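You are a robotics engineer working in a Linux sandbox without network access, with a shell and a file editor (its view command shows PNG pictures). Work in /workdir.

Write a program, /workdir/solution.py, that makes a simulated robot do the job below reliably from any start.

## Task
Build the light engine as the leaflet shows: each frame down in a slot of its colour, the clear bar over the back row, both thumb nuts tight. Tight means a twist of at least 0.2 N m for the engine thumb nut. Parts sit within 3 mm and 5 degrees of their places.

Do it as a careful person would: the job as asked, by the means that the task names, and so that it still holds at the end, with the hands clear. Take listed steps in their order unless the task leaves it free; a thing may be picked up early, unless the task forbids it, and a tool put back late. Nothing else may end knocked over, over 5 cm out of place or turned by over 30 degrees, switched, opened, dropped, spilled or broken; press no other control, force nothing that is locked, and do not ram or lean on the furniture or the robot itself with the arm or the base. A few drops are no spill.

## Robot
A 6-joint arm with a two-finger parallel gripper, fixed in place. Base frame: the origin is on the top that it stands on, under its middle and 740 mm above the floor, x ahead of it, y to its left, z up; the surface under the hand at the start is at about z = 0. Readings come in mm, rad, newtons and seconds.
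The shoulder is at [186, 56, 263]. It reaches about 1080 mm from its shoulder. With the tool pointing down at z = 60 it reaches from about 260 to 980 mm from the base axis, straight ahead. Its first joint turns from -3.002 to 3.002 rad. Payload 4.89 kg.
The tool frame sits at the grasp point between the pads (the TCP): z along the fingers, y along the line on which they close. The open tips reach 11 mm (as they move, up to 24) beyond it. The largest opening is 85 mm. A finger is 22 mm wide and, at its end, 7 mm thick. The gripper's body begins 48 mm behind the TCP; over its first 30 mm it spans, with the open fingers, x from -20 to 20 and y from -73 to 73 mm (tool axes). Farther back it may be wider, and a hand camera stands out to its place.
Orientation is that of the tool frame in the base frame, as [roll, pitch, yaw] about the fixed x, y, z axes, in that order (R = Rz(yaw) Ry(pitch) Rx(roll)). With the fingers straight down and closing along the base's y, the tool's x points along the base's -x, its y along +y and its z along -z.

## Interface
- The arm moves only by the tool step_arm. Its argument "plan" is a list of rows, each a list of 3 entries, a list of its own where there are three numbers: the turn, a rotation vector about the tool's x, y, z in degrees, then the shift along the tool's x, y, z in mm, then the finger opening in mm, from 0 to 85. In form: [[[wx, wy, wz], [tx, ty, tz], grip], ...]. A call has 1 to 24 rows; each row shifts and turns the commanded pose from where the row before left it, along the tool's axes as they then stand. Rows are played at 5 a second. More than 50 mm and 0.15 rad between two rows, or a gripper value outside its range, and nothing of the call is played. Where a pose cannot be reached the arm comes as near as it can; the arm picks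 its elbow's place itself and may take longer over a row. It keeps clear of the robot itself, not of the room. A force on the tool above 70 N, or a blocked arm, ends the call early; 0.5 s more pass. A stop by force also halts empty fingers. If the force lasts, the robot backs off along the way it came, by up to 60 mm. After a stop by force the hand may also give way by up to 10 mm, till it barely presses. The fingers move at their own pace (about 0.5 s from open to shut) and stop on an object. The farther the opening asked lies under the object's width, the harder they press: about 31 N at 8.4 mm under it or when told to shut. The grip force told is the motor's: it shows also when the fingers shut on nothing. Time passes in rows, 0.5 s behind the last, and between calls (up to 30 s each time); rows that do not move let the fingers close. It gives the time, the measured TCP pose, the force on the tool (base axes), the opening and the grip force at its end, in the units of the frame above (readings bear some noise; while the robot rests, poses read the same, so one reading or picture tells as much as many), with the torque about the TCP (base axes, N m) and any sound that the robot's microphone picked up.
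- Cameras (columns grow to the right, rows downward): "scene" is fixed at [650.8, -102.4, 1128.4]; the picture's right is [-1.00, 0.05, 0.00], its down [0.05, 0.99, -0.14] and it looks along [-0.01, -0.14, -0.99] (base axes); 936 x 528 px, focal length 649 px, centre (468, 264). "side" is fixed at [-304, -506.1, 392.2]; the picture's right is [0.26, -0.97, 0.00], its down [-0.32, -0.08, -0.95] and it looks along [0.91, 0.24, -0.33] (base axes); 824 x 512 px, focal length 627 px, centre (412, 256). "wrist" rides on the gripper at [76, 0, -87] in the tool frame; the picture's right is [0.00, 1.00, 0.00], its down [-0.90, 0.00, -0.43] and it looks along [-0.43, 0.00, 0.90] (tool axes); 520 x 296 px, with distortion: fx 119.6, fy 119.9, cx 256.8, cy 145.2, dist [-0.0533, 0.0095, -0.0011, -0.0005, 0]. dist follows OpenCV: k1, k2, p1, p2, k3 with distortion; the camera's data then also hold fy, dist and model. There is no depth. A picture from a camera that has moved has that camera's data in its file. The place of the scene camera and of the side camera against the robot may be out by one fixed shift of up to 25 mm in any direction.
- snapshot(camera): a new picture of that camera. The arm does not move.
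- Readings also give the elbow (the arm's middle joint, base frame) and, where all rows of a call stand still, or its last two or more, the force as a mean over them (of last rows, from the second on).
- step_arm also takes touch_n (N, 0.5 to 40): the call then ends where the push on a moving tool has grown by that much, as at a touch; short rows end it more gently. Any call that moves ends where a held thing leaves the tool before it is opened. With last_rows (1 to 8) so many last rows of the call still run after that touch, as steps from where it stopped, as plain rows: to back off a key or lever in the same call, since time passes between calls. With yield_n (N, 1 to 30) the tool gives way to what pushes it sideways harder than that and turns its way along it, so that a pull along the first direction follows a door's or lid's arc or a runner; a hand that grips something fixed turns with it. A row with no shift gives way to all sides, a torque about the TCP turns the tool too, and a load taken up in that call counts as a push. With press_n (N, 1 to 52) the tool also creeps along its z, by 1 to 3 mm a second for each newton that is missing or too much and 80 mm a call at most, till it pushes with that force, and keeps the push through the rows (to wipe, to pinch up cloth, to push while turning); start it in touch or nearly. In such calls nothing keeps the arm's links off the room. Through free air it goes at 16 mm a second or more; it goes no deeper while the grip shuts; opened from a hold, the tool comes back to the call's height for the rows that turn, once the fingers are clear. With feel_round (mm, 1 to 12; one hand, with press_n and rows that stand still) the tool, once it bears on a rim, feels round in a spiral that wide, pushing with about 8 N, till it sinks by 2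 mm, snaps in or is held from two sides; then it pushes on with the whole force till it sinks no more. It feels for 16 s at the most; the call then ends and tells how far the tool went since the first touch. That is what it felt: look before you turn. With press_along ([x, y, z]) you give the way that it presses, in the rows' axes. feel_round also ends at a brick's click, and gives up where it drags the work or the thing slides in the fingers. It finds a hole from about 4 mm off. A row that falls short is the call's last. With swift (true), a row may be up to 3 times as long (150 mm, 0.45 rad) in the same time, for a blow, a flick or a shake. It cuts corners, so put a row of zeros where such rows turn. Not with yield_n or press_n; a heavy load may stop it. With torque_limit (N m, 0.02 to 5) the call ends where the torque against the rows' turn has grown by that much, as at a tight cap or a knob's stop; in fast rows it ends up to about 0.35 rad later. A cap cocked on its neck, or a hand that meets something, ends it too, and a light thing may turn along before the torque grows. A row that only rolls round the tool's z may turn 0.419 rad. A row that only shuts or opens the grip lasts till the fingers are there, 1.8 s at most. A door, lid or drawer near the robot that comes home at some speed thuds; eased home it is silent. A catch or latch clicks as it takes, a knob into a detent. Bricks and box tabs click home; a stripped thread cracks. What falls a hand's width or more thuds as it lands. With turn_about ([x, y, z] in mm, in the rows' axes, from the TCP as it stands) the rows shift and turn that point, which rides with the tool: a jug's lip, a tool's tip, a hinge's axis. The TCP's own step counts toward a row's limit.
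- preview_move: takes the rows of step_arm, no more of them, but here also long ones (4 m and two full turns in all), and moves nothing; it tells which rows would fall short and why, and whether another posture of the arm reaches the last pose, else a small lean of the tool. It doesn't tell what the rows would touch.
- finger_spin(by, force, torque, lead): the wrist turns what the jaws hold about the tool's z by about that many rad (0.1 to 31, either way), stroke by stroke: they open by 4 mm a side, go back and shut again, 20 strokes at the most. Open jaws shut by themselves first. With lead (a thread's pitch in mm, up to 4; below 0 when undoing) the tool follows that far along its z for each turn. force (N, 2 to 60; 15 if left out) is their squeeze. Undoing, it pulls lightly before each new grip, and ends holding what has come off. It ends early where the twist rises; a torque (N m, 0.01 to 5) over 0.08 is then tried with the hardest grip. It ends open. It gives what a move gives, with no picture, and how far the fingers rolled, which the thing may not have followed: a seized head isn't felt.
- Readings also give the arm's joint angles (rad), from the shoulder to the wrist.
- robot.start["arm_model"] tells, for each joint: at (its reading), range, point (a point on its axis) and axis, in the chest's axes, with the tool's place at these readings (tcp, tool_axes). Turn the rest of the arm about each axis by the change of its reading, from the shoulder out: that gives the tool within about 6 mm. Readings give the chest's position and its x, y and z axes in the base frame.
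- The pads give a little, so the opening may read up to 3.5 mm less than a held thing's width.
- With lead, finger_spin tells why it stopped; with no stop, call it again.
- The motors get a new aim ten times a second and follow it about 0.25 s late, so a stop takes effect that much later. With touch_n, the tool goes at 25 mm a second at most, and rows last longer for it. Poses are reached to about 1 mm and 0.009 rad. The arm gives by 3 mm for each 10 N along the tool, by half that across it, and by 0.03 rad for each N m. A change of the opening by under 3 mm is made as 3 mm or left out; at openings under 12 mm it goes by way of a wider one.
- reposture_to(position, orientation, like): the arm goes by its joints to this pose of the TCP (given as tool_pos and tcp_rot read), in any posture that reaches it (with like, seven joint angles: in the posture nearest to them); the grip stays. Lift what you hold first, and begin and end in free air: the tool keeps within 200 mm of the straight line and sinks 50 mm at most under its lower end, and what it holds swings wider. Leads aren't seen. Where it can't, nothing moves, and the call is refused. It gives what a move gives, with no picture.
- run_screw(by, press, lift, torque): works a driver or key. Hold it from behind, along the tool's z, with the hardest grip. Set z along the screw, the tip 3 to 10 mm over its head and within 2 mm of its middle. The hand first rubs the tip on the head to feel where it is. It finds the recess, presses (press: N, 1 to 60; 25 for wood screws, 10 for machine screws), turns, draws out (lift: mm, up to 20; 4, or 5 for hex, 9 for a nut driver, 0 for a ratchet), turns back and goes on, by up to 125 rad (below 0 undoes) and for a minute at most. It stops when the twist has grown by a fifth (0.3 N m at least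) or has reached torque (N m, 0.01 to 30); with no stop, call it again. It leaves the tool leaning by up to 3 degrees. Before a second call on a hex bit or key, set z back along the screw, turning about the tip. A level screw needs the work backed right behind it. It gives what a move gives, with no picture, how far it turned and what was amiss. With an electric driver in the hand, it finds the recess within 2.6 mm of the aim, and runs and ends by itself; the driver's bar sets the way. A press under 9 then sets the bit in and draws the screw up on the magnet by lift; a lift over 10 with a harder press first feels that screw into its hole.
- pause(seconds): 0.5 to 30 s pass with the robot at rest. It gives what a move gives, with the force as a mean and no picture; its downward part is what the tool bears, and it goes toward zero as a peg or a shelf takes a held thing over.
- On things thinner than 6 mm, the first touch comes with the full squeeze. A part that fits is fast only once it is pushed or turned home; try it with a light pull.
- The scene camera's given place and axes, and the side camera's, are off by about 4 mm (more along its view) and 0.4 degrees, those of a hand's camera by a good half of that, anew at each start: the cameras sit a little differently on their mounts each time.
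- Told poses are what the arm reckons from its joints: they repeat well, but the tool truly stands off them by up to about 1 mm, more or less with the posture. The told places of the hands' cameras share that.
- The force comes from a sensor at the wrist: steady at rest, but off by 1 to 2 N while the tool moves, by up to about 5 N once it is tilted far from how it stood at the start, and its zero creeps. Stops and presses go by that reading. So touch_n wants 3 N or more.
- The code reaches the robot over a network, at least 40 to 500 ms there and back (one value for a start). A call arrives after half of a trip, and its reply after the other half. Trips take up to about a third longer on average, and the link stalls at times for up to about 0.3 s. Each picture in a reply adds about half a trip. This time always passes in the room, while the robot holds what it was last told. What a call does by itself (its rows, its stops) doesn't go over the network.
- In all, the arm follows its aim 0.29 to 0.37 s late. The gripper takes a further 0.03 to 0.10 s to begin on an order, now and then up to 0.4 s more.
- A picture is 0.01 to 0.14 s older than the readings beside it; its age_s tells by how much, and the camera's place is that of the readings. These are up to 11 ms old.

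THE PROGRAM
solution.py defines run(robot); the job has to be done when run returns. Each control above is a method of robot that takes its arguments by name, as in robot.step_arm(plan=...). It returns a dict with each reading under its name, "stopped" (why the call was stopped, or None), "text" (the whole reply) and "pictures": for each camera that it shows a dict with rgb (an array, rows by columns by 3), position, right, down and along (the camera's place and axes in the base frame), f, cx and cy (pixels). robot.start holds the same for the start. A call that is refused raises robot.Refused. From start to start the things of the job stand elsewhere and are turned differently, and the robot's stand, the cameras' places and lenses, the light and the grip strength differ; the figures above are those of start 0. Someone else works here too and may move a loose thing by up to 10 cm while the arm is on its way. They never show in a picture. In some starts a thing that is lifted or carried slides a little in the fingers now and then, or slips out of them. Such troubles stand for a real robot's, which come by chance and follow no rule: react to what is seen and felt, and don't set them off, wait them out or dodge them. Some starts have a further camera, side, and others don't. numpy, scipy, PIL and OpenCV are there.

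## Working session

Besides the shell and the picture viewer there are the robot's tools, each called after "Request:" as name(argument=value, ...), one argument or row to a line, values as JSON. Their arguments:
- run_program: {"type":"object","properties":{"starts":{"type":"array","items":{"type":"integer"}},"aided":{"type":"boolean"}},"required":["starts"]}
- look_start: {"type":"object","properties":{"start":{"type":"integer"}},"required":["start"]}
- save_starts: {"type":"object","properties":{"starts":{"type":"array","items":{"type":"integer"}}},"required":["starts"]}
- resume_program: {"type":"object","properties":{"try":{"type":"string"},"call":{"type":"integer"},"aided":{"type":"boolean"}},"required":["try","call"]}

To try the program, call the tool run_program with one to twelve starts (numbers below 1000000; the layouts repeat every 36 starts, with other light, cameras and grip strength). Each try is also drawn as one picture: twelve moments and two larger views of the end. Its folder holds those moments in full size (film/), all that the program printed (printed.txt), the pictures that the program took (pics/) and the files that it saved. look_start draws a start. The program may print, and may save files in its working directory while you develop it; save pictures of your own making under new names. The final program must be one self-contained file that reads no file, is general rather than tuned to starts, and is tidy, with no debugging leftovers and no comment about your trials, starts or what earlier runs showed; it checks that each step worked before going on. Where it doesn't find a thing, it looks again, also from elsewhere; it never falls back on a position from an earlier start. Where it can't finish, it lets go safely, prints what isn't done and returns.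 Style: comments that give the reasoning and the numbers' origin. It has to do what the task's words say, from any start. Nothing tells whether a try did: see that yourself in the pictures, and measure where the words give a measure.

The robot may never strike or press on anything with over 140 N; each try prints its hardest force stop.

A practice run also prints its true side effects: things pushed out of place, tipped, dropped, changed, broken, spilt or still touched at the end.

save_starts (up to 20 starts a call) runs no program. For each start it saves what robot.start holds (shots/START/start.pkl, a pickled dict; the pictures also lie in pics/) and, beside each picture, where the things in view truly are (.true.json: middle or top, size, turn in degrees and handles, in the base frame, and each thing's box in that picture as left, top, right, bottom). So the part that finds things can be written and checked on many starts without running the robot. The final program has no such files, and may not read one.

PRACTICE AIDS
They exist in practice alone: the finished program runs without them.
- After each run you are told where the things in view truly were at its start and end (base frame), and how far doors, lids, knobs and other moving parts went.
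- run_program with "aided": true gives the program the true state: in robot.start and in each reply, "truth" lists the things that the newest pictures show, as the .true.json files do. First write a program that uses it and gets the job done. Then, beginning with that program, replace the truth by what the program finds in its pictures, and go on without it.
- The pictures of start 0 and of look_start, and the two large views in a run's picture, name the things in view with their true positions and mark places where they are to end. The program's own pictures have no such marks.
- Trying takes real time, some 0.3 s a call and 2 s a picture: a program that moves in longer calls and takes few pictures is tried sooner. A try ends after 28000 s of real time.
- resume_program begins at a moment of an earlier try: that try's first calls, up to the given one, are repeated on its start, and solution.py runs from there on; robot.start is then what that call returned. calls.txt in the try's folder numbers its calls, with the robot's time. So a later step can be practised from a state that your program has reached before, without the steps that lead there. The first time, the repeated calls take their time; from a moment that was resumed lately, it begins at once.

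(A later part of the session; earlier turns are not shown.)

```bash
cd /workdir; cat src/vision.py src/arm.py
```

```text
import functools
import itertools

import cv2
import numpy as np
from scipy.optimize import least_squares, linear_sum_assignment
from scipy.spatial.transform import Rotation


def rot(vector):
    return cv2.Rodrigues(np.asarray(vector, float))[0]


def rot_z(degrees):
    return rot([0, 0, np.radians(degrees)])


def pose(p=(0, 0, 0), R=None):
    T = np.eye(4)
    T[:3, 3] = p
    if R is not None:
        T[:3, :3] = R
    return T


def flat(x, y, z=0.0, yaw=0.0):
    return pose((x, y, z), rot_z(yaw))


def lifted(T, dz):
    return pose((0, 0, dz)) @ T


def inv(T):
    return pose(-T[:3, :3].T @ T[:3, 3], T[:3, :3].T)


def apply(T, X):
    return np.asarray(X, float) @ T[:3, :3].T + T[:3, 3]


def yaw_of(T):
    return np.degrees(np.arctan2(T[1, 0], T[0, 0]))


def nudged(T, d):
    return T @ pose(d[:3], rot(d[3:]))


def offset(A, B):
    D = inv(A) @ B
    return np.r_[D[:3, 3], Rotation.from_matrix(D[:3, :3]).as_rotvec()]


class Solid:
    def __init__(self, paint, T, size, round_=False):
        self.paint, self.T, self.half, self.round = paint, T, np.array(size, float) / 2, round_


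def box(paint, x, y, z):
    lo, hi = np.array([x, y, z], float).T
    return Solid(paint, pose((lo + hi) / 2), np.abs(hi - lo))


def disc(paint, x, y, z, diameter):
    return Solid(paint, pose((x, y, (z[0] + z[1]) / 2)), (diameter, diameter, z[1] - z[0]), True)


def placed(T, solids):
    return [Solid(s.paint, T @ s.T, 2 * s.half, s.round) for s in solids]


HULL = np.array([[x, y, z] for x in (-1, 0, 1) for y in (-1, 0, 1) for z in (-1, 0, 1)], float)


CORNERS = HULL[np.all(HULL != 0, axis=1)]
RIMS = np.array([[np.cos(a), np.sin(a), z] for a in np.arange(12) * np.pi / 6 for z in (-1, 1)])


def outline(solid):
    """The points whose convex hull is the solid."""
    return apply(solid.T, (RIMS if solid.round else CORNERS) * solid.half)


class View:
    _rays = {}

    def __init__(self, picture):
        self.rgb = picture['rgb'].astype(np.float32)
        self.h, self.w = self.rgb.shape[:2]
        axes = np.array([picture[k] for k in ('right', 'down', 'along')], float).T
        self.T = pose(picture['position'], Rotation.from_matrix(axes).as_matrix())
        self.f = np.array([picture['f'], picture.get('fy', picture['f'])], float)
        self.c = np.array([picture['cx'], picture['cy']], float)
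        self.dist = np.array(picture.get('dist', np.zeros(5)), float)
        self.valid = np.ones((self.h, self.w), np.float32)

    def pixels(self, C):
        z = np.maximum(C[..., 2], 1.0)
        x, y = C[..., 0] / z, C[..., 1] / z
        k1, k2, p1, p2, k3 = self.dist
        r2 = np.minimum(x * x + y * y, 9.0)
        k = 1 + r2 * (k1 + r2 * (k2 + r2 * k3))
        return np.stack([x * k + 2 * p1 * x * y + p2 * (r2 + 2 * x * x),
                         y * k + 2 * p2 * x * y + p1 * (r2 + 2 * y * y)], -1) * self.f + self.c

    def project(self, X):
        return self.pixels(apply(inv(self.T), X))

    def rays(self, fine):
        key = (self.w, self.h, fine, *self.f, *self.c, *self.dist)
        if key not in View._rays:
            u, v = np.meshgrid((np.arange(self.w * fine) + 0.5) / fine - 0.5,
                               (np.arange(self.h * fine) + 0.5) / fine - 0.5)
            x, y = (u - self.c[0]) / self.f[0], (v - self.c[1]) / self.f[1]
            if self.dist.any():
                for _ in range(25):
                    miss = (np.dstack([u, v]) - self.pixels(np.dstack([x, y, np.ones_like(x)]))) / self.f
                    x, y = x + 0.8 * miss[..., 0], y + 0.8 * miss[..., 1]
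            View._rays[key] = (x.astype(np.float32), y.astype(np.float32))
        return View._rays[key]

    def window(self, T, solids, margin):
        X = np.concatenate([apply(T @ s.T, HULL * s.half) for s in solids])
        uv = self.project(X)
        lo = np.clip(np.floor(uv.min(0) - margin), 0, [self.w, self.h]).astype(int)
        hi = np.clip(np.ceil(uv.max(0) + margin + 1), 0, [self.w, self.h]).astype(int)
        return lo[0], lo[1], hi[0], hi[1]


def cast(solid, origin, d):
    hx, hy, hz = solid.half.astype(np.float32)
    with np.errstate(divide='ignore', invalid='ignore'):
        def slab(k, h):
            a, b = (-h - origin[k]) / d[k], (h - origin[k]) / d[k]
            return np.minimum(a, b), np.maximum(a, b)
        z_in, z_out = slab(2, hz)
        if solid.round:
            a = d[0] * d[0] + d[1] * d[1]
            side = origin[0] * d[1] - origin[1] * d[0]
            mid = -(origin[0] * d[0] + origin[1] * d[1]) / a
            reach = np.sqrt(hx * hx * a - side * side) / a
            near, far = np.maximum(mid - reach, z_in), np.minimum(mid + reach, z_out)
            face = np.where(z_in >= near, 2, 0)
        else:
            (x_in, x_out), (y_in, y_out) = slab(0, hx), slab(1, hy)
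            near = np.maximum(np.maximum(x_in, y_in), z_in)
            far = np.minimum(np.minimum(x_out, y_out), z_out)
            face = np.where(z_in >= near, 2, np.where(y_in >= near, 1, 0))
        return near, (near < far) & (near > 0), face


def render(view, bodies, window, fine):
    """Draws bodies, each (pose, solids), with fine x fine rays for each pixel of a window. Gives for each
    ray the number of the face that it meets and its depth, the faces as (body, paint, side), and the rays.
    Where a face is seen through something clear, it counts as a face of that."""
    x0, y0, x1, y1 = window
    rx, ry = (r[y0 * fine:y1 * fine, x0 * fine:x1 * fine] for r in view.rays(fine))
    depth, label = np.full(rx.shape, 1e5, np.float32), np.zeros(rx.shape, np.int32)
    faces, shown, to_camera = {(-1, 'table', 2): 0}, [], inv(view.T)
    for number, (T, solids) in enumerate(bodies):
        if solids:
            poses = to_camera @ T @ np.array([s.T for s in solids])
            hulls = (HULL * np.array([s.half for s in solids])[:, None]) @ poses[:, :3, :3].transpose(0, 2, 1) + poses[:, None, :3, 3]
            uv = (view.pixels(hulls) + 0.5 - [x0, y0]) * fine
            lo, hi = (np.clip(edge, 0, rx.shape[::-1]).astype(int) for edge in (uv.min(1) - fine, uv.max(1) + fine + 1))
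            shown += [(number, solids[k], poses[k], np.s_[lo[k, 1]:hi[k, 1], lo[k, 0]:hi[k, 0]])
                      for k in np.flatnonzero(np.all(lo < hi, axis=1) & (hulls[..., 2].max(1) > 1))]
    for number, s, M, part in sorted(shown, key=lambda item: item[1].paint == 'clear'):
        R = M[:3, :3].astype(np.float32)
        d = [R[0, k] * rx[part] + R[1, k] * ry[part] + R[2, k] for k in range(3)]
        near, hit, side = cast(s, (-M[:3, :3].T @ M[:3, 3]).astype(np.float32), d)
        hit &= near < depth[part]
        if hit.any():
            sides = (0, 0, 2) if s.paint.endswith('.') else (0, 1, 2)
            sides, side = np.unique(label[part][hit], return_inverse=True) if s.paint == 'clear' else (sides, side[hit])
            label[part][hit] = np.array([faces.setdefault((number, s.paint, k), len(faces)) for k in sides])[side]
            np.copyto(depth[part], near, where=hit)
    return label, depth, list(faces), (rx, ry)


def blur(image, sigma):
    return cv2.GaussianBlur(image, (0, 0), sigma, borderType=cv2.BORDER_REPLICATE)


def smooth(image, cell):
    h, w = image.shape[:2]
    small = cv2.resize(image, (max(1, w // cell), max(1, h // cell)), interpolation=cv2.INTER_AREA)
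    return cv2.resize(blur(small, 1.0), (w, h), interpolation=cv2.INTER_LINEAR)


class Match:
    def __init__(self, view, bodies, window, fine=3, soften=0.0, sharp=0.9):
        self.view, self.bodies, self.window, self.fine = view, bodies, window, fine
        x0, y0, x1, y1 = window
        h, w = y1 - y0, x1 - x0
        self.label, self.depth, self.faces, self.rays = render(view, bodies, window, fine)
        self.sigma = float(np.hypot(sharp, soften))
        self.image = view.rgb[y0:y1, x0:x1]
        valid = view.valid[y0:y1, x0:x1]
        if soften:
            self.image, valid = blur(self.image, soften), np.clip(5 * blur(valid, soften) - 4, 0, 1)
        self.cell = (np.arange(h * fine)[:, None] // fine) * w + np.arange(w * fine) // fine
        n = len(self.faces)
        cover = np.bincount((self.label * (h * w) + self.cell).ravel(), minlength=n * h * w)
        cover = cover.astype(np.float32).reshape(n, h, w) / fine ** 2
        self.cover = cover = np.array([blur(c, self.sigma) for c in cover])
        A, I = cover.reshape(n, -1), self.image.reshape(-1, 3)
        self.area = A @ valid.ravel()
        weight = valid
        for _ in range(2):
            Aw = A * weight.ravel()
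            mean = Aw @ I / (Aw.sum(1)[:, None] + 1e-6)
            self.colours = np.linalg.solve(Aw @ A.T + 0.3 * np.eye(n), Aw @ I + 0.3 * mean).astype(np.float32)
            miss = self.image - (A.T @ self.colours).reshape(h, w, 3)
            weight = valid / (1 + (miss ** 2).sum(2) / 60 ** 2)
        self.shade = {}
        cell = int(4 + 5 * soften)
        for k in np.flatnonzero(self.area > 6 * cell ** 2):
            inner = (cover[k] ** 4 * weight)[..., None]
            self.shade[k] = smooth(inner * miss, cell) / (smooth(inner, cell)[..., None] + 0.02)
        for k, shade in self.shade.items():
            miss = miss - cover[k][..., None] * shade
        self.miss, self.valid = miss, valid
        self.weight = valid / (1 + blur((miss ** 2).sum(2), 1.0) / 30 ** 2)
        self.loss = float((valid * np.log1p((miss ** 2).sum(2) / 15 ** 2)).sum())

    def pixels_of(self, body):
        return sum(area for area, face in zip(self.area, self.faces) if face[0] == body)

    def slopes(self, body=None):
        h, w = self.weight.shape
        owner, veiled = np.array([f[0] for f in self.faces]), np.array([f[1] == 'clear' for f in self.faces])[self.label]
        out = np.zeros((6, 3, h * w), np.float32)
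        for axis, (one, two) in enumerate(((np.s_[:, :-1], np.s_[:, 1:]), (np.s_[:-1], np.s_[1:]))):
            edge = (self.label[one] != self.label[two]) & ~(veiled[one] & veiled[two])
            a, b = self.label[one][edge], self.label[two][edge]
            first = self.depth[one][edge] < self.depth[two][edge]
            front = owner[np.where(first, a, b)]
            z = np.minimum(self.depth[one][edge], self.depth[two][edge])
            C = np.stack([self.rays[0][one][edge] * z, self.rays[1][one][edge] * z, z], 1).astype(float)
            cells = self.cell[one][edge], self.cell[two][edge]
            jump = self.colours[b] - self.colours[a]
            for k, shade in self.shade.items():
                jump += ((b == k) * 1.0 - (a == k))[:, None] * shade.reshape(-1, 3)[cells[0]]
            if body is None:
                M, sign = np.eye(4), -1.0
            else:
                M, sign = inv(self.view.T) @ self.bodies[body][0], 1.0 * (front == body)
            base = self.view.pixels(C)[:, axis]
            grad = np.stack([self.view.pixels(C + 0.01 * M[:3, k])[:, axis] - base for k in range(3)], 1) / 0.01
            flow = np.c_[grad, np.cross(apply(inv(M), C), grad)] * np.reshape(sign, (-1, 1))
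            for k in range(6):
                for c in range(3):
                    value = -flow[:, k] * jump[:, c] / (2 * self.fine)
                    out[k, c] += np.bincount(cells[0], value, h * w) + np.bincount(cells[1], value, h * w)
        return blur(np.ascontiguousarray(out.reshape(18, h, w).transpose(1, 2, 0)), self.sigma).reshape(h, w, 6, 3)

    def normal(self, body=None):
        J = self.slopes(body).transpose(0, 1, 3, 2).reshape(-1, 6).astype(float)
        Jw = J * np.repeat(self.weight.ravel(), 3)[:, None] / 30 ** 2
        return Jw.T @ J, Jw.T @ self.miss.ravel()
from vision import *


def tool_pose(reply):
    return pose(reply['tool_pos'], Rotation.from_euler('xyz', reply['tcp_rot']).as_matrix())


def hand(p, yaw, tilt=0.0):
    """Tool pose at p, fingers down, camera towards yaw; a positive tilt swings the fingers towards the camera."""
    return pose(p, rot_z(yaw) @ np.diag([1.0, -1.0, -1.0]) @ rot([0, np.radians(tilt), 0]))


class Kinematics:
    def __init__(self, start):
        model = start['arm_model']
        keep = [0, 1, 3, 4, 5, 6]
        point, axis = np.array(model['point'])[keep], np.array(model['axis'])[keep]
        self.range = np.array(model['range'])[keep]
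        self.base = point[0] + np.round(start['chest position'])
        self.upper, self.fore = (np.linalg.norm(np.cross(point[k + 1] - point[k], axis[1])) for k in (1, 2))
        self.beside = (point[4] - point[0]) @ axis[1]
        self.ahead = (point[4] - point[5]) @ axis[4]
        self.hand = (model['tcp'] - point[4]) @ axis[5]

    def to_wrist(self, T):
        x, z = T[:3, 0], T[:3, 2]
        w = T[:3, 3] - self.hand * z - self.base
        far = max(np.hypot(w[0], w[1]), self.beside + 1)
        swing = np.arctan2(w[1], w[0]) - np.arcsin(self.beside / far)
        x, z = (rot([0, 0, -swing]) @ np.c_[x, z]).T
        pitch = np.arctan2(-z[0], -z[2])
        home = np.array([-np.cos(pitch), 0, np.sin(pitch)])
        roll = np.arctan2(np.cross(home, x) @ z, home @ x)
        return np.array([swing, np.sqrt(far ** 2 - self.beside ** 2), w[2], pitch, -np.arcsin(z[1]), roll])

    def from_wrist(self, w):
        swing, out, up, pitch, lean, roll = w
        S = rot([0, 0, swing])
        R = S @ rot([0, pitch, 0]) @ rot([-lean, 0, 0]) @ np.diag([-1.0, 1.0, -1.0]) @ rot([0, 0, roll])
        return pose(self.base + S @ [out, self.beside, up] + self.hand * R[:, 2], R)

    def joints(self, T):
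        swing, out, up, pitch, lean, roll = self.to_wrist(T)
        out, up = out - self.ahead * np.cos(pitch), up + self.ahead * np.sin(pitch)
        bend = np.arccos(np.clip((out ** 2 + up ** 2 - self.upper ** 2 - self.fore ** 2) / (2 * self.upper * self.fore), -1, 1))
        lift = np.arctan2(out, up) - np.arctan2(self.fore * np.sin(bend), self.upper + self.fore * np.cos(bend))
        return np.array([swing, lift, bend, lift + bend - pitch, lean + np.pi / 2, roll])

    def forward(self, q):
        pitch = q[1] + q[2] - q[3]
        out = self.upper * np.sin(q[1]) + self.fore * np.sin(q[1] + q[2]) + self.ahead * np.cos(pitch)
        up = self.upper * np.cos(q[1]) + self.fore * np.cos(q[1] + q[2]) - self.ahead * np.sin(pitch)
        return self.from_wrist([q[0], out, up, pitch, q[4] - np.pi / 2, q[5]])

    def links(self, T):
        """The arm as rods (end, end, radius) when the tool is at T; the radii are read from pictures of it."""
        swing, lift, bend = self.joints(T)[:3]
        _, out, up = self.to_wrist(T)[:3]
        elbow = self.upper * np.array([np.sin(lift), 0, np.cos(lift)])
        wrist = elbow + self.fore * np.array([np.sin(lift + bend), 0, np.cos(lift + bend)])
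        centre, y = np.array([out, self.beside, up]), np.array([0, 1.0, 0])
        knee, z = wrist + self.beside * y, rot([0, 0, -swing]) @ T[:3, 2]
        rods = [(0 * y, (0, 0, -160), 66), (0 * y, 160 * y, 64), (138 * y, elbow + 138 * y, 52), (elbow + 160 * y, elbow, 62),
                (elbow + 7 * y, wrist + 7 * y, 45), (wrist - 15 * y, knee, 43), (knee + 0.2 * (knee - centre), centre, 43),
                (centre - 20 * z, centre + 100 * z, 43)]
        turn = pose(self.base, rot([0, 0, swing]))
        return [(apply(turn, a), apply(turn, b), r) for a, b, r in rods]

    def reaches(self, T, spare=0.1):
        q = self.joints(T)
        return bool(0.25 < q[2] < 2.74 and np.all(q > self.range[:, 0] + spare) and np.all(q < self.range[:, 1] - spare))

    def way(self, A, B, step=45.0, turn=0.14):
        a, b = self.to_wrist(A), self.to_wrist(B)
        n = 1
        while True:
            poses = [self.from_wrist(a + (b - a) * k / n) for k in range(n + 1)]
            steps = np.array([offset(P, Q) for P, Q in zip(poses, poses[1:])]).reshape(n, 2, 3)
            need = (np.linalg.norm(steps, axis=2) / [step, turn]).max()
            if need <= 1:
                return poses[1:]
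            n = max(n + 1, int(n * need))


class Slip(Exception):
    """The part in the hand is no longer held as it was."""


class Arm:
    """Moves to poses in the base frame, and keeps watch on what the fingers hold."""

    def __init__(self, robot):
        self.robot, self.kin = robot, Kinematics(robot.start)
        self.opening = 85.0    # as ordered
        self.load = None       # the width read when a part was gripped
        self.read(robot.start)

    def read(self, reply):
        self.T, self.width, stopped = tool_pose(reply), reply['width'], reply.get('stopped')
        if self.load is not None and (abs(self.width - self.load) > 2.5 or 'left the tool' in (stopped or '')):
            self.load = None
            raise Slip
        return stopped

    def rows(self, poses):
        steps = [offset(A, B) for A, B in zip([self.T] + poses, poses)]
        return [[np.degrees(d[3:]).tolist(), d[:3].tolist(), float(self.opening)] for d in steps]

    def play(self, poses, **options):
        """One call through the poses. Like the moves below it gives why it was stopped, or None."""
        return self.read(self.robot.step_arm(plan=self.rows(poses), **options))

    def go(self, goal, step=45.0, **options):
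        while True:
            poses = self.kin.way(self.T, goal, step)
            stopped = self.play(poses[:24], **options)
            if stopped or len(poses) <= 24:
                return stopped

    def shift(self, d, step=45.0, **options):
        n = int(np.clip(np.ceil(np.linalg.norm(d) / step), 1, 24))
        return self.play([pose(np.multiply(d, k / n)) @ self.T for k in range(1, n + 1)], **options)

    def creep(self, goal, step, touch):
        """Straight on to a pose's place, until the push on the tool has grown by `touch` newtons."""
        return self.shift(goal[:3, 3] - self.T[:3, 3], step, touch_n=touch)

    def is_at(self, T, within):
        d = offset(self.T, T)
        return np.linalg.norm(d[:3]) < within and np.linalg.norm(d[3:]) < within / 100

    def allows(self, corners):
        """Whether the robot would go from here through these poses, as far as its own body and reach go."""
        ways = [self.kin.way(A, B) for A, B in zip([self.T] + corners, corners)]
        every = int(np.ceil(sum(map(len, ways)) / (24 - len(ways))))
        poses = [T for way in ways for T in way[::-every][::-1]]
        return 'would fall short' not in self.robot.preview_move(plan=self.rows(poses))

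    def grip(self, opening):
        self.opening, self.load = opening, None
        self.play([self.T])
```

```bash
cd /workdir; cat src/models.py src/world.py
```

```text
from vision import *

# ---------------------------------------------------------------------------------------------
# Shapes. Sizes are in mm, measured in the hand camera's pictures, by touch and by the jaws.
# A paint that ends in "." looks alike from all sides.
# ---------------------------------------------------------------------------------------------

DECK, GUIDE_TOP, POST_TOP, STUD_TOP, POST_X, BACK_ROW = 12.0, 33.0, 52.5, 71.0, 164.0, 76.0

# The slots in the leaflet's order: colour, x, y, and the turn of the frame's width. The engine's
# x points to the right and its y to the back, as seen from the side of its name plate.
SLOTS = [('red', -86, 0, 90), ('green', -52, 34, 0), ('blue', -18, 0, 90),
         ('brown', -128, 76, 45), ('brown', -128, 0, -45), ('brown', 24, 0, 45),
         ('yellow', 24, 76, 45), ('purple', -52, 76, 45),
         ('orange', -128, 38, 0), ('orange', -90, 76, 90),
         ('teal', 60, 76, 90), ('pink', 86, 76, 90), ('white', 112, 76, 90), ('white', 138, 76, 90)]
PANELS = ('red', 'green', 'blue')    # these frames carry a ribbon on top
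POCKETS = [flat(0, y, 6) for y in range(-108, 109, 36)]
ALONG_Y = rot([-np.pi / 2, 0, 0])


def channels(inner, outer, lip, gap, wall, top):
    """Two upright U-shaped guides that face each other along x."""
    z, solids = (DECK, top), []
    for s in (-1, 1):
        solids.append(box('guide.', (s * inner, s * outer), (-wall, wall), z))
        solids += [box('guide.', (s * lip, s * inner), (t * gap, t * wall), z) for t in (-1, 1)]
    return solids


def engine_shape():
    solids = [box('plate', (-178, 178), (-100, 102), (0, 4)), box('deck', (-174, 174), (-30, 100), (4, DECK)),
              box('deck', (-88, -16), (-96, -30), (4, DECK)), box('label.', (28, 138), (-77.5, -47), (0, 4.2))]
    for colour, x, y, turn in SLOTS:
        mark = [box(colour + '.', (-13.8, 13.8), (-6.1, 6.1), (7, DECK + 0.1))]
        solids += placed(flat(x, y, 0, turn), channels(19, 21.3, 14.6, 3.7, 6.1, GUIDE_TOP) + mark)
    solids += placed(flat(113, 0), channels(21, 23.3, 16.7, 6.7, 9, 30))
    solids += placed(flat(-52, 0), channels(15.8, 18.4, 7.7, 15.8, 18.4, 20))
    solids += placed(flat(-52, -36), channels(27, 29.6, 23.3, 3.5, 6.2, GUIDE_TOP))
    for x in (-POST_X, POST_X):
        solids += [disc('guide.', x, BACK_ROW, (DECK, POST_TOP), 15), disc('stud', x, BACK_ROW, (POST_TOP, STUD_TOP), 5)]
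    return solids


def rack_shape():
    solids = [box('rack', (-26, 26), (-126.5, 126.5), (0, 6))]
    solids += [box('wall', (s * 19.7, s * 22.2), (-126.5, 126.5), (6, 19)) for s in (-1, 1)]
    ends = [-126.5] + [P[1, 3] + s * 4.2 for P in POCKETS for s in (-1, 1)] + [126.5]
    return solids + [box('block', (-19.7, 19.7), ends[k:k + 2], (6, 18)) for k in range(0, 16, 2)]


def frame_shape(colour):
    solids = [box(colour, (-18, 18), (-3, 3), z) for z in ((1.3, 4.2), (30.3, 40))] + [box(colour, (-17, 17), (-2, 2), (0, 1.3))]
    solids += [box(colour, (s * 14, s * 18), (-3, 3), (4.2, 30.3)) for s in (-1, 1)]
    solids.append(box('pane.', (-14, 14), (-1, 1), (4.2, 30.3)))
    if colour in PANELS:
        solids.append(box('ribbon', (-9.5, 9.5), (-1, 1), (40, 50)))
    return solids


def lens_shape():
    rings = [((7.4, 25), 31.7), ((-7, 7.4), 36.5), ((-20, -7), 40.9), ((-31, -20), 39)]
    barrel = [disc('black.', 0, 0, y, diameter) for y, diameter in rings]
    return [box('flange', (-26, 26), (25, 31), (0, 48))] + placed(pose((0, 0, 24), ALONG_Y), barrel)


def fan_shape():
    label = placed(pose((0, 0, 20), ALONG_Y), [disc('label.', 0, 0, (-6.1, 0), 14)])
    return [box('black', (-20, 20), (-6, 6), (0, 40))] + label


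def prism_shape():
    return [box('base', (-15, 15), (-15, 15), (1.5, 6)), box('base', (-14, 14), (-14, 14), (0, 1.5)),
            box('glass', (-14.3, 14.3), (-14.3, 14.3), (6, 33)), box('cap', (-14.6, 14.6), (-14.6, 14.6), (33, 34.4))]


def bar_shape():
    holes = [disc('hole.', x, 0, (0, 3.1), 6) for x in (-POST_X, POST_X)]
    return [box('clear', (-178, 178), (-19.4, 19.4), (0, 3)), box('handle', (-34.5, 34.5), (-7.5, 7.5), (3, 21))] + holes


def nut_shape():
    return [disc('brass', 0, 0, (9.5, 20), 25.6), disc('brass', 0, 0, (0, 9.5), 13), disc('hole.', 0, 0, (-0.1, 20.1), 5.4)]


def leaflet_shape(thick=4.0):
    """A board 306 mm high that leans back at 60 degrees from its foot, which runs along x."""
    return placed(pose(R=rot([np.radians(60), 0, 0])), [box('paper', (-212.5, 212.5), (0, 306), (-thick, 0))])


def stand_shape():
    """The robot's plate with the drum under it, in the base frame."""
    return [box('stand', (-118, 158), (-215, 125), (60, 102)), disc('stand', 10, 0, (0, 60), 280)]


MAST = disc('stand', -82, -173, (100, 1300), 60)    # rises from the plate


def tip(opening):
    """How far the finger tips reach beyond the TCP: they swing on links 57 mm long."""
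    return -32.7 + np.sqrt(57 ** 2 - (opening / 2 - 6) ** 2)


def strut(a, b, thick, wide):
    """A link of the gripper between two points (y, z) of the tool frame."""
    (y, z), (dy, dz) = np.add(a, b) / 2, np.subtract(b, a)
    return Solid('hand', pose((0, y, z), rot([np.arctan2(dz, dy), 0, 0])), (wide, np.hypot(dy, dz) + thick, thick))


def hand_shape(opening, shut=None):
    """The hand in the tool frame, the two pads first; with shut, the pads fill their way to that opening."""
    shut = opening if shut is None else shut
    y, z = opening / 2, tip(opening)
    solids = [box('hand', (-11, 11), (s * shut / 2, s * (y + 7.5)), (z - 38, tip(shut))) for s in (-1, 1)]
    for s in (-1, 1):
        knuckle, heel = (s * (y + 6.7), z - 44.3), (s * (y + 24.6), z - 50.8)
        solids += [strut((s * (y + 6), z - 19), (s * (y + 14), z - 42), 10, 15), strut(knuckle, heel, 12, 27),
                   strut((s * 12.7, -77), knuckle, 12, 39), strut((s * (58 + y / 7), -62 - y * 0.55), heel, 15, 27)]
    return solids + [box('hand', (-31, 31), (-42, 42), (-145, -63)), box('hand', (30, 97), (-18, 18), (-120, -83)),
                     box('hand', (-64, -30), (-25, 25), (-125, -82))]


# ---------------------------------------------------------------------------------------------
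# Kinds of part, and the ways in which the jaws can hold them.
# ---------------------------------------------------------------------------------------------

def turned(axis, count, about=(0, 0, 0)):
    return [pose(about, rot(np.multiply(axis, 2 * np.pi * k / count))) @ inv(pose(about)) for k in range(count)]


def rectangle(x, z):
    """Points 1 mm apart, so that their count is an area."""
    return np.array([(a, b) for a in np.arange(x[0] + 0.5, x[1]) for b in np.arange(z[0] + 0.5, z[1])])


class Pinch:
    """Two parallel faces of a part. T puts its y along the closing line, midway between them; the pads
    may bear on the points `bear` (x, z) and stay off `spare`. `area` (mm2) makes a sure hold, and
    `cost` ranks the pinches of one part."""

    def __init__(self, T, width, bear, area, cost=0.0, spare=None):
        self.T, self.width, self.bear, self.area, self.cost, self.spare = T, width, bear, area, cost, spare


class Kind:
    """`turns` leave the part looking the same; `entry` is how deep it goes into its seat."""

    def __init__(self, name, solids, turns, entry, pinches):
        self.name, self.solids, self.turns, self.entry, self.pinches = name, solids, turns, entry, pinches
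        self.hull = np.concatenate([outline(s) for s in solids])
        self.centre, self.size = (self.hull.min(0) + self.hull.max(0)) / 2, np.ptp(self.hull, axis=0)
        self.radius = np.linalg.norm(self.hull - self.centre, axis=1).max()

    def lying(self, R, x, y):
        """The pose in which the part, turned by R, rests on the table with its middle over (x, y)."""
        middle = R @ self.centre
        return pose((x - middle[0], y - middle[1], -(self.hull @ R[2]).min()), R)

    def is_steady(self, R):
        """Turned by R, it takes a lean of 15 degrees or more to tip it over."""
        x, y, z = np.abs(R) @ self.size
        return min(x, y) > 0.27 * z

    def apart(self, A, B):
        """How far its points lie from each other in two poses (mm), turns that don't show aside."""
        return min(np.linalg.norm(apply(A @ S, self.hull) - apply(B, self.hull), axis=1).max() for S in self.turns)


ACROSS, UPRIGHT = rot_z(90), rot([np.pi / 2, 0, 0])
HALF_TURN = turned((0, 0, 1), 2)
# The six faces that a part can lie on, upright first and upside down last.
RESTS = [np.eye(3)] + [rot(np.multiply(axis, np.pi / 2)) for axis in ((1, 0, 0), (-1, 0, 0), (0, 1, 0), (0, -1, 0), (2, 0, 0))]


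def frame_kind(colour):
    # Held by its edges, a frame shows its face to the hand camera. Held by its faces, the pads bear
    # on the rails, behind which the pane lies 2 mm deep.
    face = rectangle((-18, 18), (0, 40))
    rails = face[(np.abs(face[:, 0]) > 14) | (np.abs(face[:, 1] - 17) > 13)]
    pinches = [Pinch(pose(R=ACROSS), 36, rectangle((-3, 3), (0, 40)), 72), Pinch(pose(), 6, rails, 190, 0.5)]
    if colour not in PANELS:
        pinches.append(Pinch(pose((0, 0, 20), UPRIGHT), 40, rectangle((-18, 18), (-3, 3)), 72, 0.6))
    return Kind(colour, frame_shape(colour), HALF_TURN, GUIDE_TOP - DECK, pinches)


def lens_kind():
    flange = rectangle((-26, 26), (0, 48))
    barrel = np.hypot(flange[:, 0], flange[:, 1] - 24) < 22
    rim = rectangle((-3, 3), (-24, 24))
    return Kind('lens', lens_shape(), turned((0, 1, 0), 2, (0, 0, 24)), GUIDE_TOP - DECK,
                [Pinch(pose((0, 0, 24), ACROSS), 40, rectangle((-20, 7), (-7, 3)), 220),
                 Pinch(pose((0, 28, 0)), 6, flange[~barrel], 140, 1.0, flange[barrel]),
                 Pinch(pose((0, 28, 24), ACROSS), 52, rim, 90, 1.5),
                 Pinch(pose((0, 0, 24), rot([0, np.pi / 2, 0]) @ ACROSS), 40, rectangle((-20, 7), (-7, 7)), 220, 0.5)])


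def fan_kind():
    return Kind('fan', fan_shape(), turned((0, 1, 0), 4, (0, 0, 20)), 30 - DECK,
                [Pinch(pose(R=ACROSS), 40, rectangle((-6, 6), (0, 40)), 140),
                 Pinch(pose(), 12, rectangle((-20, 20), (0, 40)), 250, 0.3),
                 Pinch(pose((0, 0, 20), UPRIGHT), 40, rectangle((-20, 20), (-6, 6)), 140, 0.3)])


def prism_kind():
    return Kind('prism', prism_shape(), turned((0, 0, 1), 4), 20 - DECK,
                [Pinch(pose(), 30, rectangle((-15, 15), (0, 34)), 260),
                 Pinch(pose((0, 0, 17), UPRIGHT), 34, rectangle((-15, 15), (-15, 15)), 260, 0.5)])


def bar_kind():
    return Kind('bar', bar_shape(), HALF_TURN, STUD_TOP - POST_TOP, [Pinch(pose(), 14, rectangle((-35, 35), (5, 22)), 330)])


def nut_kind():
    # It slips 8 mm over the stud's plain end before the thread takes it.
    return Kind('nut', nut_shape(), turned((0, 0, 1), 24), 8.0, [Pinch(pose(), 25, rectangle((-4, 4), (8, 20)), 85)])
from models import *

# ---------------------------------------------------------------------------------------------
# What is known to stand where, and how near the robot comes to it.
# ---------------------------------------------------------------------------------------------

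class Thing:
    def __init__(self, name, solids, T=None):
        self.name, self.solids, self.T = name, solids, T


class Part(Thing):
    """A loose part; T is None while it isn't known where it lies, and while it is in the hand."""

    def __init__(self, kind, seat):
        super().__init__(kind.name, kind.solids)
        self.kind = kind
        self.seat = seat        # its place in the engine's frame
        self.last = None        # the point where it was lost
        self.rack = None        # the rack that it stands in
        self.tumbled = False    # it has fallen or been knocked, and may lie any way up
        self.fitted = False

    def middle(self):
        return apply(self.T, self.kind.centre)

    def lose(self, where, tumbled):
        self.T, self.last, self.rack, self.tumbled, self.fitted = None, where, None, tumbled, False


class World:
    def __init__(self):
        self.engine, self.leaflet = Thing('engine', engine_shape()), Thing('leaflet', leaflet_shape())
        self.stand = Thing('stand', stand_shape(), pose())
        self.racks = [Thing('rack', rack_shape()) for _ in range(2)]
        frames, nut = {colour: frame_kind(colour) for colour, *_ in SLOTS}, nut_kind()
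        # Each kind with its seat in the engine's frame, in the leaflet's order. The lens has its
        # flange in the guides at y = -36; a nut first rests 6 turns of 1 mm above the bar.
        steps = ([(prism_kind(), flat(-52, 0, DECK))] + [(frames[c], flat(x, y, DECK, turn)) for c, x, y, turn in SLOTS]
                 + [(fan_kind(), flat(113, 0, DECK)), (lens_kind(), flat(-52, -64, DECK)), (bar_kind(), flat(0, BACK_ROW, POST_TOP))]
                 + [(nut, flat(x, BACK_ROW, STUD_TOP - nut.entry)) for x in (-POST_X, POST_X)])
        self.parts = [Part(kind, seat) for kind, seat in steps]
        self.bench = np.zeros((0, 2), np.float32)    # outline of the table top, as far as it has been seen

    def things(self, but=()):
        return [t for t in [self.engine, self.leaflet, self.stand] + self.racks + self.parts if t.T is not None and t not in but]

    def bodies(self, but=()):
        return [(t.T, t.solids) for t in self.things(but)]

    def load_of(self, holder):
        """The parts that stand in a rack, or in the engine."""
        return [p for p in self.parts if p.rack is holder or (p.fitted and holder is self.engine)]

    def loaded(self, holder):
        """The solids of a rack or the engine together with its load, in its own frame."""
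        return holder.solids + [s for p in self.load_of(holder) for s in placed(inv(holder.T) @ p.T, p.solids)]

    def move_rack(self, rack, T):
        for thing in self.load_of(rack):
            thing.T = T @ inv(rack.T) @ thing.T
        rack.T = T

    def empty_pockets(self):
        """Each as (rack, pose)."""
        return [(rack, rack.T @ P) for rack in self.racks for P in POCKETS
                if all(np.linalg.norm(p.T[:3, 3] - (rack.T @ P)[:3, 3]) > 10 for p in self.load_of(rack))]

    def near_engine(self, X):
        """The table reaches no farther from the engine, which is bolted to it."""
        local = apply(inv(self.engine.T), X)
        return (np.abs(local[..., 0]) < 690) & (np.abs(local[..., 1] + 40) < 430)

    def behind_leaflet(self, point):
        return self.leaflet.T is not None and np.all(np.abs(apply(inv(self.leaflet.T), point)[:2] - (0, 200)) < (230, 200))

    def widen_bench(self, X):
        self.bench = cv2.convexHull(np.r_[self.bench, X[:, :2]].astype(np.float32))[:, 0]

    def on_bench(self, X, margin=0.0):
        inside = np.ones(np.shape(X)[:-1], bool)
        corners = cv2.approxPolyDP(self.bench, 5, True)[:, 0]
        for a, (dx, dy) in zip(corners, np.roll(corners, -1, 0) - corners):
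            inside &= dx * (X[..., 1] - a[1]) - dy * (X[..., 0] - a[0]) > margin * np.hypot(dx, dy)
        return inside


def skyline(bodies, X):
    """The height of the known bodies over points (x, y) of the table."""
    top = np.zeros(X.shape[:-1], np.float32)
    above = np.concatenate([X, np.full(top.shape + (1,), 500.0)], -1)
    for M, solid in ((inv(T @ s.T), s) for T, solids in bodies for s in solids):
        near, hit, _ = cast(solid, np.moveaxis(apply(M, above), -1, 0), M[:3, :3] @ (1e-4, 2e-4, -1))
        top = np.where(hit, np.maximum(top, 500 - near), top)
    return top.astype(np.float32)


class Boxes:
    """Solids as arrays, for measuring gaps; a round one counts as the box that holds it."""

    def __init__(self, bodies):
        self.T = np.array([T @ s.T for T, solids in bodies for s in solids])
        self.half = np.array([s.half for _, solids in bodies for s in solids])

    def distances(self, points):
        """From each point to each box."""
        local = np.einsum('pnk,nkj->pnj', points[:, None] - self.T[:, :3, 3], self.T[:, :3, :3])
        return np.linalg.norm(np.maximum(np.abs(local) - self.half, 0), axis=2)

    def gaps(self, other, T, far=30.0):
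        """For each of the other boxes, moved by T, the gap to the nearest of these (separating axes), `far` at most."""
        B = T @ other.T
        j, i = np.nonzero(self.distances(B[:, :3, 3]) < np.linalg.norm(other.half, axis=1)[:, None] + far)
        gaps = np.full(len(B), float(far))
        if len(i):
            a, b = self.T[i, :3, :3].transpose(0, 2, 1), B[j, :3, :3].transpose(0, 2, 1)
            axes = np.concatenate([a, b, np.cross(a[:, :, None], b[:, None]).reshape(-1, 9, 3)], 1)
            apart = np.abs(axes @ (B[j, :3, 3] - self.T[i, :3, 3])[..., None])
            apart -= np.abs(axes @ a.transpose(0, 2, 1)) @ self.half[i, :, None] + np.abs(axes @ b.transpose(0, 2, 1)) @ other.half[j, :, None]
            length = np.linalg.norm(axes, axis=2)
            np.minimum.at(gaps, j, np.where(length > 0.01, apart[..., 0] / np.maximum(length, 0.01), -1e3).max(1))
        return gaps

    def heights(self, T):
        """The lowest point of each box, moved by T."""
        B = T @ self.T
        return B[:, 2, 3] - (np.abs(B[:, 2, :3]) * self.half).sum(1)
```

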